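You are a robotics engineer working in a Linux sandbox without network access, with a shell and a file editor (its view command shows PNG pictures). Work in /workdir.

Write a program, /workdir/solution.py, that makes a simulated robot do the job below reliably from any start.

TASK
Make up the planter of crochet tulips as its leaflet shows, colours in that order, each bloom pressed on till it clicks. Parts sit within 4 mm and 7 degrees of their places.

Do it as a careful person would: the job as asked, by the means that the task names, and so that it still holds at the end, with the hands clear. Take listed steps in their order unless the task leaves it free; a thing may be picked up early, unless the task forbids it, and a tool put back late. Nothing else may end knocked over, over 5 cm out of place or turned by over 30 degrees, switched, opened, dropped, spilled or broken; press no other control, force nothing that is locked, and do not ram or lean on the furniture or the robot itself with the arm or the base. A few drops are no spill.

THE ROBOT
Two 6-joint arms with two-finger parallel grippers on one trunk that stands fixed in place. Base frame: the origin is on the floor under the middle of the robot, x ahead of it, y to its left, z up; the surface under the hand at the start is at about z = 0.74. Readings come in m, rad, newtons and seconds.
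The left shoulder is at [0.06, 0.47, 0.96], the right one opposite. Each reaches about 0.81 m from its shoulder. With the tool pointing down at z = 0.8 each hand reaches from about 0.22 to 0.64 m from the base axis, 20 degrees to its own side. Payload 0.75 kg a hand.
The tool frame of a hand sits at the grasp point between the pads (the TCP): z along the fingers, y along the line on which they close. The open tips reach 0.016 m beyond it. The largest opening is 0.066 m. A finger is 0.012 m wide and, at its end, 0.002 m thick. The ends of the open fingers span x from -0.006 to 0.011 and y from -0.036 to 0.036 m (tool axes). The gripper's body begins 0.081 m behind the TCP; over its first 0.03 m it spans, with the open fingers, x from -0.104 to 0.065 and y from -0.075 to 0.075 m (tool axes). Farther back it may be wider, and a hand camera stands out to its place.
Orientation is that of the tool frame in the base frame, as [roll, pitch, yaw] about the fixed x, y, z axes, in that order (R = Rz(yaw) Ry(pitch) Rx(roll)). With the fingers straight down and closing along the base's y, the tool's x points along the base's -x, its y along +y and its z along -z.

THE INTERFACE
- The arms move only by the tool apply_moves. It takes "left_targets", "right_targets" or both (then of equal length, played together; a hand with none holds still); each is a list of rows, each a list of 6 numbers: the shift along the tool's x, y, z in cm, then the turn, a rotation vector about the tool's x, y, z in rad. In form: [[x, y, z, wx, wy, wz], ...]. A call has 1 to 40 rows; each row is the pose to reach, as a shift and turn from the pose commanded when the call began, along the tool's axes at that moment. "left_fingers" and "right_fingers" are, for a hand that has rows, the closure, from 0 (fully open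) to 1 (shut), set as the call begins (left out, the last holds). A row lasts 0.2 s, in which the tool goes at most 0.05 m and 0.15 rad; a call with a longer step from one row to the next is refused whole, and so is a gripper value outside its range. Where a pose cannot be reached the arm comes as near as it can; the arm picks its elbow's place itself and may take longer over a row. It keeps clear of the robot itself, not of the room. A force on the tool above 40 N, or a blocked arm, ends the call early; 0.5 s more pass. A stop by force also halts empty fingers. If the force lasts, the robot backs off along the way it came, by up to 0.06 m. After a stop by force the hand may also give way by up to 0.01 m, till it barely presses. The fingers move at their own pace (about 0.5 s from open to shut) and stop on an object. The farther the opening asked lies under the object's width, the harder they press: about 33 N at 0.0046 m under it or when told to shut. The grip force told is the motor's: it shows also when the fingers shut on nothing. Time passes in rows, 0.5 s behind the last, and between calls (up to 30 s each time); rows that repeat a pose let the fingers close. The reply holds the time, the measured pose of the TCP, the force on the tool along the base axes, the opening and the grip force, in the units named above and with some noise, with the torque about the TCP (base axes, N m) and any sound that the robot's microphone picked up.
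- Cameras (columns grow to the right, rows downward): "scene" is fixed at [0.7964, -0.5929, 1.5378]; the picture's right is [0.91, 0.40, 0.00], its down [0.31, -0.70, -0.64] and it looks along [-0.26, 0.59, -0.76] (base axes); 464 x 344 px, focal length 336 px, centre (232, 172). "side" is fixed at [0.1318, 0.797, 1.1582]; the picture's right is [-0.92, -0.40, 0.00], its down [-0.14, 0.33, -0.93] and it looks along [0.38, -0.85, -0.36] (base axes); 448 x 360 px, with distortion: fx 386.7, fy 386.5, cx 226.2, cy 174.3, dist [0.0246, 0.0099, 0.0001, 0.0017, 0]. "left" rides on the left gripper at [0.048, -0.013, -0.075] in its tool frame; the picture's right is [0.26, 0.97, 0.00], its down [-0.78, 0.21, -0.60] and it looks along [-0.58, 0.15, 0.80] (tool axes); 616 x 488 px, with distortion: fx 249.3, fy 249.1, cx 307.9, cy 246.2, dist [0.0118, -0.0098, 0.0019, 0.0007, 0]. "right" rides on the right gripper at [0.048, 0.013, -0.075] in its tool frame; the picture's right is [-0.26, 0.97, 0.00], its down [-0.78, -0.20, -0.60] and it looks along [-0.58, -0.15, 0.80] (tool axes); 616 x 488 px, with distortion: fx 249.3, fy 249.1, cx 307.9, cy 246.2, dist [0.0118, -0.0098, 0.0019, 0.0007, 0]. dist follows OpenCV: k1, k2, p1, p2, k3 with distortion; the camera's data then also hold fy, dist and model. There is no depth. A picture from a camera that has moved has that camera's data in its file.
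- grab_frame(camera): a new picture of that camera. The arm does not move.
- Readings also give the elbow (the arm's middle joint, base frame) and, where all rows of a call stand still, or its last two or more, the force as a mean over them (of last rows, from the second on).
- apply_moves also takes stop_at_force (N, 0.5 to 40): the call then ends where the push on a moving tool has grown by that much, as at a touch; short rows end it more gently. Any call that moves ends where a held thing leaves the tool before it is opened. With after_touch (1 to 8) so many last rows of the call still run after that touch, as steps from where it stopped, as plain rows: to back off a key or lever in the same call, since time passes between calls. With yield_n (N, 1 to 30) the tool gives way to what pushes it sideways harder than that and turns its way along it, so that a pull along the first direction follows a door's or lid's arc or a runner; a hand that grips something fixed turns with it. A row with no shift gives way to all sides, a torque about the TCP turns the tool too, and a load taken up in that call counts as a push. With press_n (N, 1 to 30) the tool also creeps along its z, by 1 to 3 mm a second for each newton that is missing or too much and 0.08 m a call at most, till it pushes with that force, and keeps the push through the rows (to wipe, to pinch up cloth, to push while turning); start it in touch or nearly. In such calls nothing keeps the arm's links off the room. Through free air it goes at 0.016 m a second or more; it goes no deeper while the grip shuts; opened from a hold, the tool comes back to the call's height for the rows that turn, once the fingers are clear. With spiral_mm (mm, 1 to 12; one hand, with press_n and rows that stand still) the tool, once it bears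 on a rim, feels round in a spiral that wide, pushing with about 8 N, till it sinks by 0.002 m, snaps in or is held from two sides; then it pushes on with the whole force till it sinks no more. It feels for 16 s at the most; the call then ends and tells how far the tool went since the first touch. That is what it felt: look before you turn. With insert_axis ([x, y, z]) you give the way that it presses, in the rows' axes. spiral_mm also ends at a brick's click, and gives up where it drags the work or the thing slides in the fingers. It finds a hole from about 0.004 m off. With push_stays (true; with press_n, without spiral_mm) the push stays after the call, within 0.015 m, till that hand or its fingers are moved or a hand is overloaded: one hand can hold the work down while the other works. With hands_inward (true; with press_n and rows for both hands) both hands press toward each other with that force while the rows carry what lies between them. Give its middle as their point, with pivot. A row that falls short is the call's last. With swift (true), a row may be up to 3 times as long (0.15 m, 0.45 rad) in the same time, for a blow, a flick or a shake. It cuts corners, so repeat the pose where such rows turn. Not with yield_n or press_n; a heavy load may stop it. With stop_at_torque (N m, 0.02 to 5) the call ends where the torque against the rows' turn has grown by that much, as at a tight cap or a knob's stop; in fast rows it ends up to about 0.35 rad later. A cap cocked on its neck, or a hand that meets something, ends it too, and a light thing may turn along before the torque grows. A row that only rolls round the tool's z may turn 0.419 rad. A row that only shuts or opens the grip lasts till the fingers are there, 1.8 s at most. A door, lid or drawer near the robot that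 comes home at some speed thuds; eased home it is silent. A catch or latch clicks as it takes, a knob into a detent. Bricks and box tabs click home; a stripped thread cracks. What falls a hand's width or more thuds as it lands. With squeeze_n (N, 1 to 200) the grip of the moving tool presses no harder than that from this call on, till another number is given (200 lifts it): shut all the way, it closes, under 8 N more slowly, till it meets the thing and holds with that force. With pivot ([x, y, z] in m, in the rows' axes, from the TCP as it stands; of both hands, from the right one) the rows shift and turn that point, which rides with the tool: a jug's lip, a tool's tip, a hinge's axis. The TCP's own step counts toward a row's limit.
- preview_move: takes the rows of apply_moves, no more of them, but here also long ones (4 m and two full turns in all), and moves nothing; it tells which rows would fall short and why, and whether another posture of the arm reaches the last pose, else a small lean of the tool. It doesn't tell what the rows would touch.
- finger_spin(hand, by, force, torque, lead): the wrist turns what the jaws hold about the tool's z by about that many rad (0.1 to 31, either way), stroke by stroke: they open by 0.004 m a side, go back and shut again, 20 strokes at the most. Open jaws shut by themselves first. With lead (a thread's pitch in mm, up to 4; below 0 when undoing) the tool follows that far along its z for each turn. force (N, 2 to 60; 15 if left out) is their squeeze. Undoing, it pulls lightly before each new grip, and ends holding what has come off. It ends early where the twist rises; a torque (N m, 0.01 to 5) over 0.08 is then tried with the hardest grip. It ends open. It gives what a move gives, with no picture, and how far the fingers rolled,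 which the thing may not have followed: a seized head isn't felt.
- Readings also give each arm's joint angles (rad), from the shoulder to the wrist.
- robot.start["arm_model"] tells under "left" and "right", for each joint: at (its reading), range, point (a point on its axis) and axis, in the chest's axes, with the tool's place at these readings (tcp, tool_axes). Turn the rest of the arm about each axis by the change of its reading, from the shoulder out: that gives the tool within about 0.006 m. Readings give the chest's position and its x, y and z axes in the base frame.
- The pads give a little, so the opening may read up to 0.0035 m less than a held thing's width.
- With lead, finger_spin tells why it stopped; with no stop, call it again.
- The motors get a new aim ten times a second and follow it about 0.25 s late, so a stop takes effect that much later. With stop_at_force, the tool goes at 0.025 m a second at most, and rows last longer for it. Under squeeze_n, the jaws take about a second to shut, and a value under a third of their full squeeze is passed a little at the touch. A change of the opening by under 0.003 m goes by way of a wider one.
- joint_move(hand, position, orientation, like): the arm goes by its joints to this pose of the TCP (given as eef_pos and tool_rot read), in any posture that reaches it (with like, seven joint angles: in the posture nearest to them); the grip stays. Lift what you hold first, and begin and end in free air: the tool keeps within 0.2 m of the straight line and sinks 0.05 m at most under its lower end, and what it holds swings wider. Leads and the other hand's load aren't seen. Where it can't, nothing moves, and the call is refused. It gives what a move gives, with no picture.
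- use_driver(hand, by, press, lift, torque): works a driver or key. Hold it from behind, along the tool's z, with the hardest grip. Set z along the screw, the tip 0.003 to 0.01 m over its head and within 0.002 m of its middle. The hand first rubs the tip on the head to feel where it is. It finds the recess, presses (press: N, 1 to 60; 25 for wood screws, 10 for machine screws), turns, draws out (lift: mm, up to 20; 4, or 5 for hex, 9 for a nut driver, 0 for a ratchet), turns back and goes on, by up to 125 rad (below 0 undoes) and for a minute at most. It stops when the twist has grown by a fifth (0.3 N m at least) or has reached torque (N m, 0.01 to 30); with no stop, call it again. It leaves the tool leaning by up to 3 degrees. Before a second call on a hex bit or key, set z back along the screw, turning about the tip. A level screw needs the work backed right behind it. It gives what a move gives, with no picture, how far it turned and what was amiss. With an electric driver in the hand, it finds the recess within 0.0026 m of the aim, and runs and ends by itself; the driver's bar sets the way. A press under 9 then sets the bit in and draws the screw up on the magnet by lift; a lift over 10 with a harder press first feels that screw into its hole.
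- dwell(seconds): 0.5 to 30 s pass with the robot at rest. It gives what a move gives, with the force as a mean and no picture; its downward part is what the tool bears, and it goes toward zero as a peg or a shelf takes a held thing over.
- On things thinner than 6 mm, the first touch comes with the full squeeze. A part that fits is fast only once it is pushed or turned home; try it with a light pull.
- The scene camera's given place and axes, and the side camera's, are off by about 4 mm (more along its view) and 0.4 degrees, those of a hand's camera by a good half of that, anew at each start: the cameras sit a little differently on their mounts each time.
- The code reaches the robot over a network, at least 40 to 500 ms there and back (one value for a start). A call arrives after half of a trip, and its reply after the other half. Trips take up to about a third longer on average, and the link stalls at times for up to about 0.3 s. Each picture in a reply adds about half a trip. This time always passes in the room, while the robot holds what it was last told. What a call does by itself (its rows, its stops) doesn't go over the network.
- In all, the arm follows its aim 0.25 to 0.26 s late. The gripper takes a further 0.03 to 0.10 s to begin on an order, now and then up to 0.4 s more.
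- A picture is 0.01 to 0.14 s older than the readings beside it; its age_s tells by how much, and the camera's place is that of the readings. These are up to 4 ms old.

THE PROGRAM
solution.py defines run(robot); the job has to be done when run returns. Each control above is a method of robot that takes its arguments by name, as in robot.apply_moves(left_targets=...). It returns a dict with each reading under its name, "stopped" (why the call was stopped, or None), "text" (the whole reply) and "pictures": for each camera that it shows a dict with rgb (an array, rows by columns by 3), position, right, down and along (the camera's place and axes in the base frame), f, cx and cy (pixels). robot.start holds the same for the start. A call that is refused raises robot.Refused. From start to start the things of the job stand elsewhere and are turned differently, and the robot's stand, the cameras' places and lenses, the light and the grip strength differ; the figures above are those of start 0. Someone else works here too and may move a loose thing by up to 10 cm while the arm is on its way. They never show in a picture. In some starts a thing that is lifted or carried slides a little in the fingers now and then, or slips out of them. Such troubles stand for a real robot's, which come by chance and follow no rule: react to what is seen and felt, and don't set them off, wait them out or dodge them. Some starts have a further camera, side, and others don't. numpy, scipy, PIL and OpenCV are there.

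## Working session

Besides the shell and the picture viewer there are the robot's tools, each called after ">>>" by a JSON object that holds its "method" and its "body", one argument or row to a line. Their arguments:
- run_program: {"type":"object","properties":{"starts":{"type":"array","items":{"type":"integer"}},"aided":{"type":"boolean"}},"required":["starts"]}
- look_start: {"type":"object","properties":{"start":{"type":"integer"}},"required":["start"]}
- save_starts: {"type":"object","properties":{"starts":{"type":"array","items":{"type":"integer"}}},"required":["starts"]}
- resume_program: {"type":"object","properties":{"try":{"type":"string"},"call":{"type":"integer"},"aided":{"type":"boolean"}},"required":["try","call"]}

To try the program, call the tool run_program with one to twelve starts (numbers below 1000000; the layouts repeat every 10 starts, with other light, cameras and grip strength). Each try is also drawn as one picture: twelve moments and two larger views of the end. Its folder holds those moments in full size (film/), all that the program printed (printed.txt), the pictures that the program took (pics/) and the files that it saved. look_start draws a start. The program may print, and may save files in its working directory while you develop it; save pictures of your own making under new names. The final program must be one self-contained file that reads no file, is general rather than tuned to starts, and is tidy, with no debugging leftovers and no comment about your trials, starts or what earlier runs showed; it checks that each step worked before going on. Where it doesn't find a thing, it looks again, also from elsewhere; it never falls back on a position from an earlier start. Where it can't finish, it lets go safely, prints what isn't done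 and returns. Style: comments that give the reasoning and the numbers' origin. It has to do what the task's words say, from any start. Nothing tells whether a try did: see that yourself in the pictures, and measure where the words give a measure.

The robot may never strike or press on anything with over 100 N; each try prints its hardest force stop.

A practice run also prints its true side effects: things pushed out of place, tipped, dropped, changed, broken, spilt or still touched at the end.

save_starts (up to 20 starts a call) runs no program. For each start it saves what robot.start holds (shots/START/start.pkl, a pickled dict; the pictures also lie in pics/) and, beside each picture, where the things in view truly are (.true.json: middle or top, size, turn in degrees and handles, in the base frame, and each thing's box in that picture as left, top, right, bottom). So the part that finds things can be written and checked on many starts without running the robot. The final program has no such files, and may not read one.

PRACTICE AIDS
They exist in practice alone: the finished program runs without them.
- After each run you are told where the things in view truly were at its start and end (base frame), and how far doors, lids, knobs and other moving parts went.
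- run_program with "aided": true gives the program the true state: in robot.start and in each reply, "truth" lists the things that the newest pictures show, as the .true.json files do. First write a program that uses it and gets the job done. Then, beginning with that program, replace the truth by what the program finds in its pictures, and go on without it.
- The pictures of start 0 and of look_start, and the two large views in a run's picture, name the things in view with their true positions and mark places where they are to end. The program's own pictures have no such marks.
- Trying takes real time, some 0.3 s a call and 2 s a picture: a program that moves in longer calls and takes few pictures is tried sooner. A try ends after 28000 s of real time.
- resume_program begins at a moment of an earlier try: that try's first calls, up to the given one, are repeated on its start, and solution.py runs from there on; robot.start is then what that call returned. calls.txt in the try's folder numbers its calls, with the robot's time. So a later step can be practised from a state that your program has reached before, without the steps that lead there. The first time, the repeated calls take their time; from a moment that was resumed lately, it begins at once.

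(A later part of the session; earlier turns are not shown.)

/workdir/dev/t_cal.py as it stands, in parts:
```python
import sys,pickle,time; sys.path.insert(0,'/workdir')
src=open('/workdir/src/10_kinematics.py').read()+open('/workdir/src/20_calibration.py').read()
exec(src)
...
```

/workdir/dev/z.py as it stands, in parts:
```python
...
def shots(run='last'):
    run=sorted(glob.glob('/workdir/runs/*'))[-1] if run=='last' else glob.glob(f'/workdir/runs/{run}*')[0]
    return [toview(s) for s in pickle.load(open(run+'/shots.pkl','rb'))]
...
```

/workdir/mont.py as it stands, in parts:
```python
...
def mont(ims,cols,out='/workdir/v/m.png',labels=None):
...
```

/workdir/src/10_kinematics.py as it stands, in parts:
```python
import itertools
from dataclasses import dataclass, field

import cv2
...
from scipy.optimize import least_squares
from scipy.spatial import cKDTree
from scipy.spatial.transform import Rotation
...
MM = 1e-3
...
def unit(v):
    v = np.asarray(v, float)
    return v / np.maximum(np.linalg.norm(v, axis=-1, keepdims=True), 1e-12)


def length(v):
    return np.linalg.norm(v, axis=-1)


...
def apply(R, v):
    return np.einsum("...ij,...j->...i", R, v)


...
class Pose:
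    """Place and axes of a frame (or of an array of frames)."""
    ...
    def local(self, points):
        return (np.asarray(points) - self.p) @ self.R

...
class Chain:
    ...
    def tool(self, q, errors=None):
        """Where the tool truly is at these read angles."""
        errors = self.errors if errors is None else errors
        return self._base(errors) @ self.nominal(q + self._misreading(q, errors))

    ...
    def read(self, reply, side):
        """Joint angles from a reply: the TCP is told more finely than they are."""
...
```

View /workdir/v/m.png

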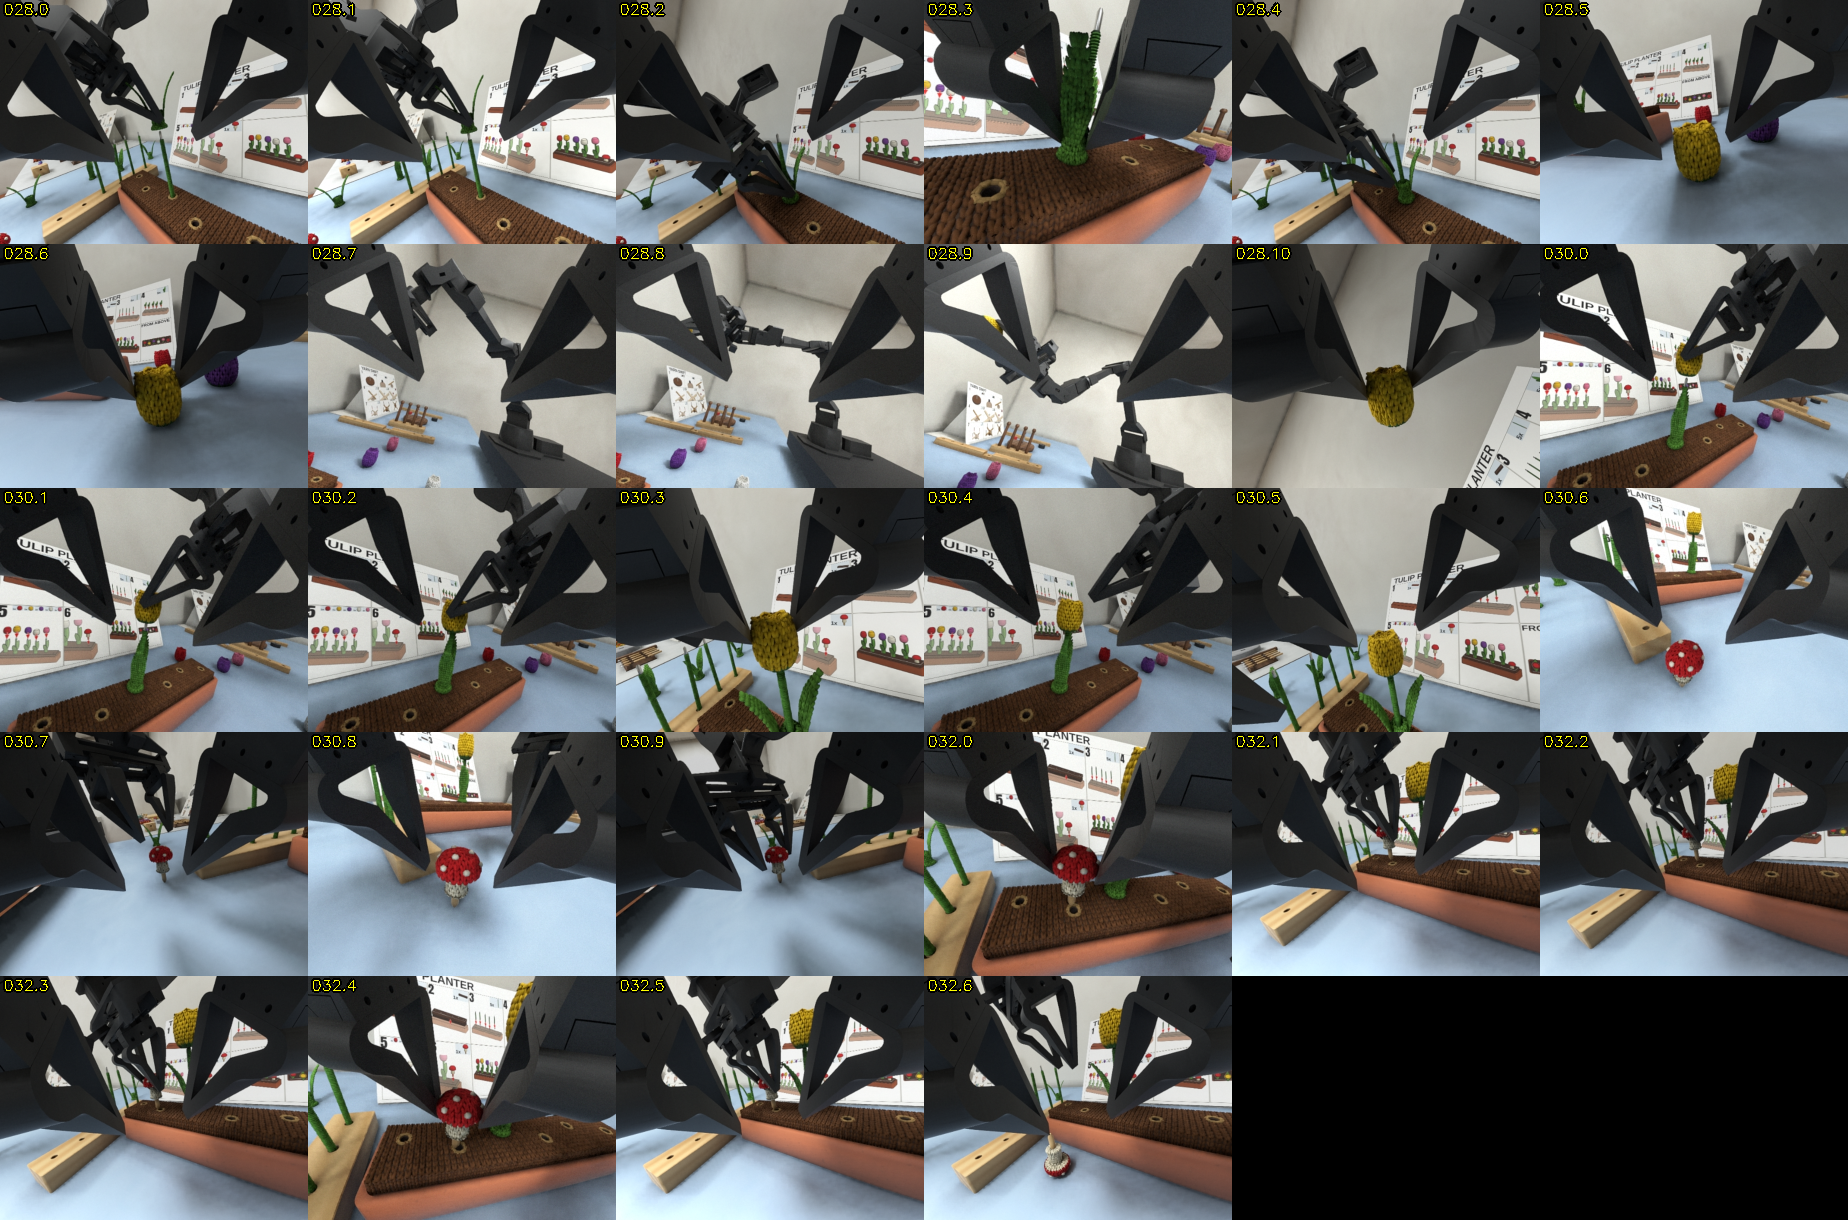

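```bash
cd /workdir && python3 - <<'EOF'
import re
s=open('src/10_kinematics.py').read()
s=s.replace("from scipy.spatial import cKDTree","from scipy.spatial import ConvexHull, cKDTree")
s=s.replace("from dataclasses import dataclass, field","from dataclasses import dataclass, field\nfrom functools import cached_property, lru_cache")
open('src/10_kinematics.py','w').write(s)
EOF
cat > src/17_shapes.py <<'EOF'


# ----------------------------------------------------------------------------
# Shapes of the parts and of the hand. Their sizes are in mm, taken from close-ups.
# ----------------------------------------------------------------------------

class Solid:
    """A body made of convex pieces, each given as (its materials, its corners in mm)."""

    def __init__(self, pieces, spacing=2.5 * MM):
        self.spacing = spacing
        self.hulls = [ConvexHull(np.array(corners, float) * MM) for _, corners in pieces]
        self.corners = np.vstack([hull.points[hull.vertices] for hull in self.hulls])
        self.accepts = np.array([[name in names.split() for name in COLOUR] for names, _ in pieces])
        faces = [np.unique(hull.equations.round(6), axis=0) for hull in self.hulls]
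        self.first = np.r_[0, np.cumsum([len(face) for face in faces])[:-1]]
        self.normals, self.offsets = np.vstack(faces)[:, :3], np.vstack(faces)[:, 3]
        self.flat = np.array([np.ptp(hull.points[:, 2]) < 0.5 * MM for hull in self.hulls])

    def gaps(self, points):
        """Distance of points from each piece: below 0 inside, a little short off corners."""
        return np.maximum.reduceat(points @ self.normals.T + self.offsets, self.first, axis=-1)

    def gap(self, points):
        return self.gaps(points).min(-1)

    def entries(self, eye, rays, swell=0.0):
        """How far along each ray from eye each piece is met (inf if it is missed)."""
        closing = -(rays @ self.normals.T)
        way = (eye @ self.normals.T + self.offsets - swell) / np.where(np.abs(closing) < 1e-9, 1e-9, closing)
        enter = np.maximum.reduceat(np.where(closing > -1e-9, way, -np.inf), self.first, axis=-1)
        leave = np.minimum.reduceat(np.where(closing > -1e-9, np.inf, way), self.first, axis=-1)
        return np.where((enter < leave) & (leave > 0), enter, np.inf)

    @cached_property
    def creases(self):
        """Points along all edges: place, edge (one share of it), both faces' normals, piece."""
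        found = []
        for piece, hull in enumerate(self.hulls):
            for i, neighbours in enumerate(hull.neighbors):
                for j in neighbours[neighbours > i]:
                    normals = hull.equations[[i, j], :3]
                    if length(normals[0] - normals[1]) > 1e-4:
                        a, b = hull.points[np.intersect1d(hull.simplices[i], hull.simplices[j])]
                        count = int(np.ceil(length(b - a) / self.spacing))
                        found += [(a + (b - a) * (k + 0.5) / count, (b - a) / count, normals, piece)
                                  for k in range(count)]
        return [np.array(column) for column in zip(*found)]

    def outline(self, eye):
        """The silhouette seen from eye: points, outward directions, lengths and pieces."""
        points, edges, normals, piece = self.creases
        facing = apply(normals, eye - points) > 0
        rim = (facing[:, 0] != facing[:, 1]) & self.accepts.any(1)[piece]
        points, edges, normals, piece = points[rim], edges[rim], normals[rim], piece[rim]
        across = np.cross(edges, unit(points - eye))
        outward = unit(across) * np.sign((across * normals.sum(1)).sum(1))[:, None]
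        rays = points + 0.7 * MM * outward - eye
        met = self.entries(eye, unit(rays))[:, ~self.flat].min(1, initial=np.inf)
        # A flat piece is a mark on the others: only what lies before it spoils its rim.
        free = np.where(self.flat[piece], met > length(rays) - 3 * MM, np.isinf(met))
        return points[free], outward[free], length(across[free]), piece[free]

    @cached_property
    def skin(self):
        """Points all over the surface, about 4 mm apart."""
        random = np.random.default_rng(0)
        points = [self.corners]
        for hull in self.hulls:
            for triangle in hull.points[hull.simplices]:
                longest = length(triangle - np.roll(triangle, 1, axis=0)).max()
                area = length(np.cross(*(triangle[1:] - triangle[0]))) / 2
                points.append(random.dirichlet([1] * 3, int(area / MM ** 2 / 2 + longest / MM)) @ triangle)
        points = np.vstack(points)
        points = points[self.gap(points) > -0.3 * MM]
        return points[np.unique(np.floor(points / (4 * MM)), axis=0, return_index=True)[1]]


def lathe(*profile, at=(0, 0), sides=20):
    """Corners of a turned piece, from (radius, height) pairs."""
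    angles = 2 * np.pi * np.arange(sides) / sides
    grown = 1 + (np.pi / sides) ** 2 / 6  # the polygon is as wide as the circle on average
    return [(at[0] + grown * r * np.cos(a), at[1] + grown * r * np.sin(a), z) for r, z in profile for a in angles]


def block(x, y, z):
    return list(itertools.product(x, y, z))


def slab(long, wide, z, bevel=0.0):
    """A block about the z axis, with its upright edges bevelled."""
    a, b = long / 2, wide / 2
    return block((-a, a), (bevel - b, b - bevel), z) + block((bevel - a, a - bevel), (-b, b), z)


def blades():
    """A leaf pair's two blades; each station is (outward, height, width)."""
    stations = [(9, 20, 14), (14, 36, 20), (22, 56, 18), (34, 71, 7)]
    return [[(x * w / 2, side * (y + thick), z) for y, z, w in pair for x in (-1, 1) for thick in (-1.3, 1.3)]
            for side in (-1, 1) for pair in zip(stations, stations[1:])]


HOLES = np.array([(125 - 50 * k, 8 * (-1) ** (k + 1), 52.5) for k in range(6)]) * MM

PLANTER = Solid([("clay", slab(309, 77, (0, 46), 3))], 7 * MM)
PAD = Solid([("soil dark", slab(290, 58, (0, 52)))]
            + [("wood", lathe((7.2, 52.3), (7.2, 52.5), at=hole / MM, sides=12)) for hole in HOLES], 7 * MM)
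EYELET = Solid([("wood", lathe((7.2, -0.2), (7.2, 0)))])
RACK = Solid([("wood other", slab(260, 45, (0, 24)))], 7 * MM)
STEM = Solid([("wood", lathe((1.75, 0), (3.25, 7), (3.25, 22), sides=12)),
              ("green", lathe((3.25, 22), (3.25, 123), sides=12)),
              ("", lathe((1.8, 123), (1.8, 135), sides=8))])
LEAVES = Solid([("green", corners) for corners in [lathe((12, 0), (12, 5)), lathe((9, 5), (9, 28))] + blades()])
TOADSTOOL = Solid([("wood", lathe((1.75, 0), (3, 6), (3, 20), sides=12)),
                   ("white", lathe((10, 20), (8.5, 38))),
                   ("red", lathe((15, 38), (17, 43), (15, 50), (9, 56.5), (3, 59)))])
BLOOMS = {colour: Solid([("green", lathe((10, 0), (12.5, 4))),
                         (colour, lathe((12.5, 4), (15.8, 12), (17, 22), (16, 33), (14, 40)))])
          for colour in ("red", "yellow", "purple", "white", "pink")}

# The hand in the tool frame. FINGER is the one on the +y side with the jaws shut.
FINGER = Solid([("", block((-1, 10), (0, 2), (16,)) + block((-26, 28), (0, 30), (-45, -81)))])
HAND_BODY = Solid([("", block((42, 66), (-35, 35), (-100, -69))),  # the camera
                   ("", block((-38, 42), (-75, 75), (-100, -75))),  # the fingers' rail
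                   ("", block((-104, -38), (-30, 30), (-135, -85))),  # the bracket on top
                   ("", block((-38, 38), (-40, 40), (-235, -100)))])  # motor and wrist
EOF
cat > /tmp/c5.py <<'EOF'
exec(open('/workdir/dev/z.py').read())
def hand_entries(tool,opening,eye,rays,swell=0,body=True):
    e,r=tool.local(eye),rays@tool.R
    out=[FINGER.entries(e*m-[0,opening/2,0],r*m,swell).min(1) for m in np.array([[1,1,1],[1,-1,1]])]
    if body: out.append(HAND_BODY.entries(e,r,swell).min(1))
    return np.min(out,0)
ims=[]
for r,i in [('028',0),('028',3),('028',6),('030',0),('030',7),('032',1),('032',6),('028',2),('025',5)]:
    v=shots(r)[i]; im=(255*(v.rgb[...,::-1]/255.)**.55).astype(np.uint8).copy()
    uv=np.mgrid[0:488:2,0:616:2][::-1].reshape(2,-1).T; rays=v.rays(uv)
    for s,(p,R,o) in v.hands.items():
        m=np.isfinite(hand_entries(Pose(p,R),o,v.pose.p,rays,body=s!=v.side)).reshape(244,308).astype(np.uint8)
        cs,_=cv2.findContours(m,cv2.RETR_LIST,cv2.CHAIN_APPROX_NONE); cv2.drawContours(im,[c*2 for c in cs],-1,(0,255,255) if s==v.side else (255,0,255),1)
    ims.append(im[::-1,::-1])
mont(ims,3)
EOF
python3 /tmp/c5.py
```

```text
(no output)
```

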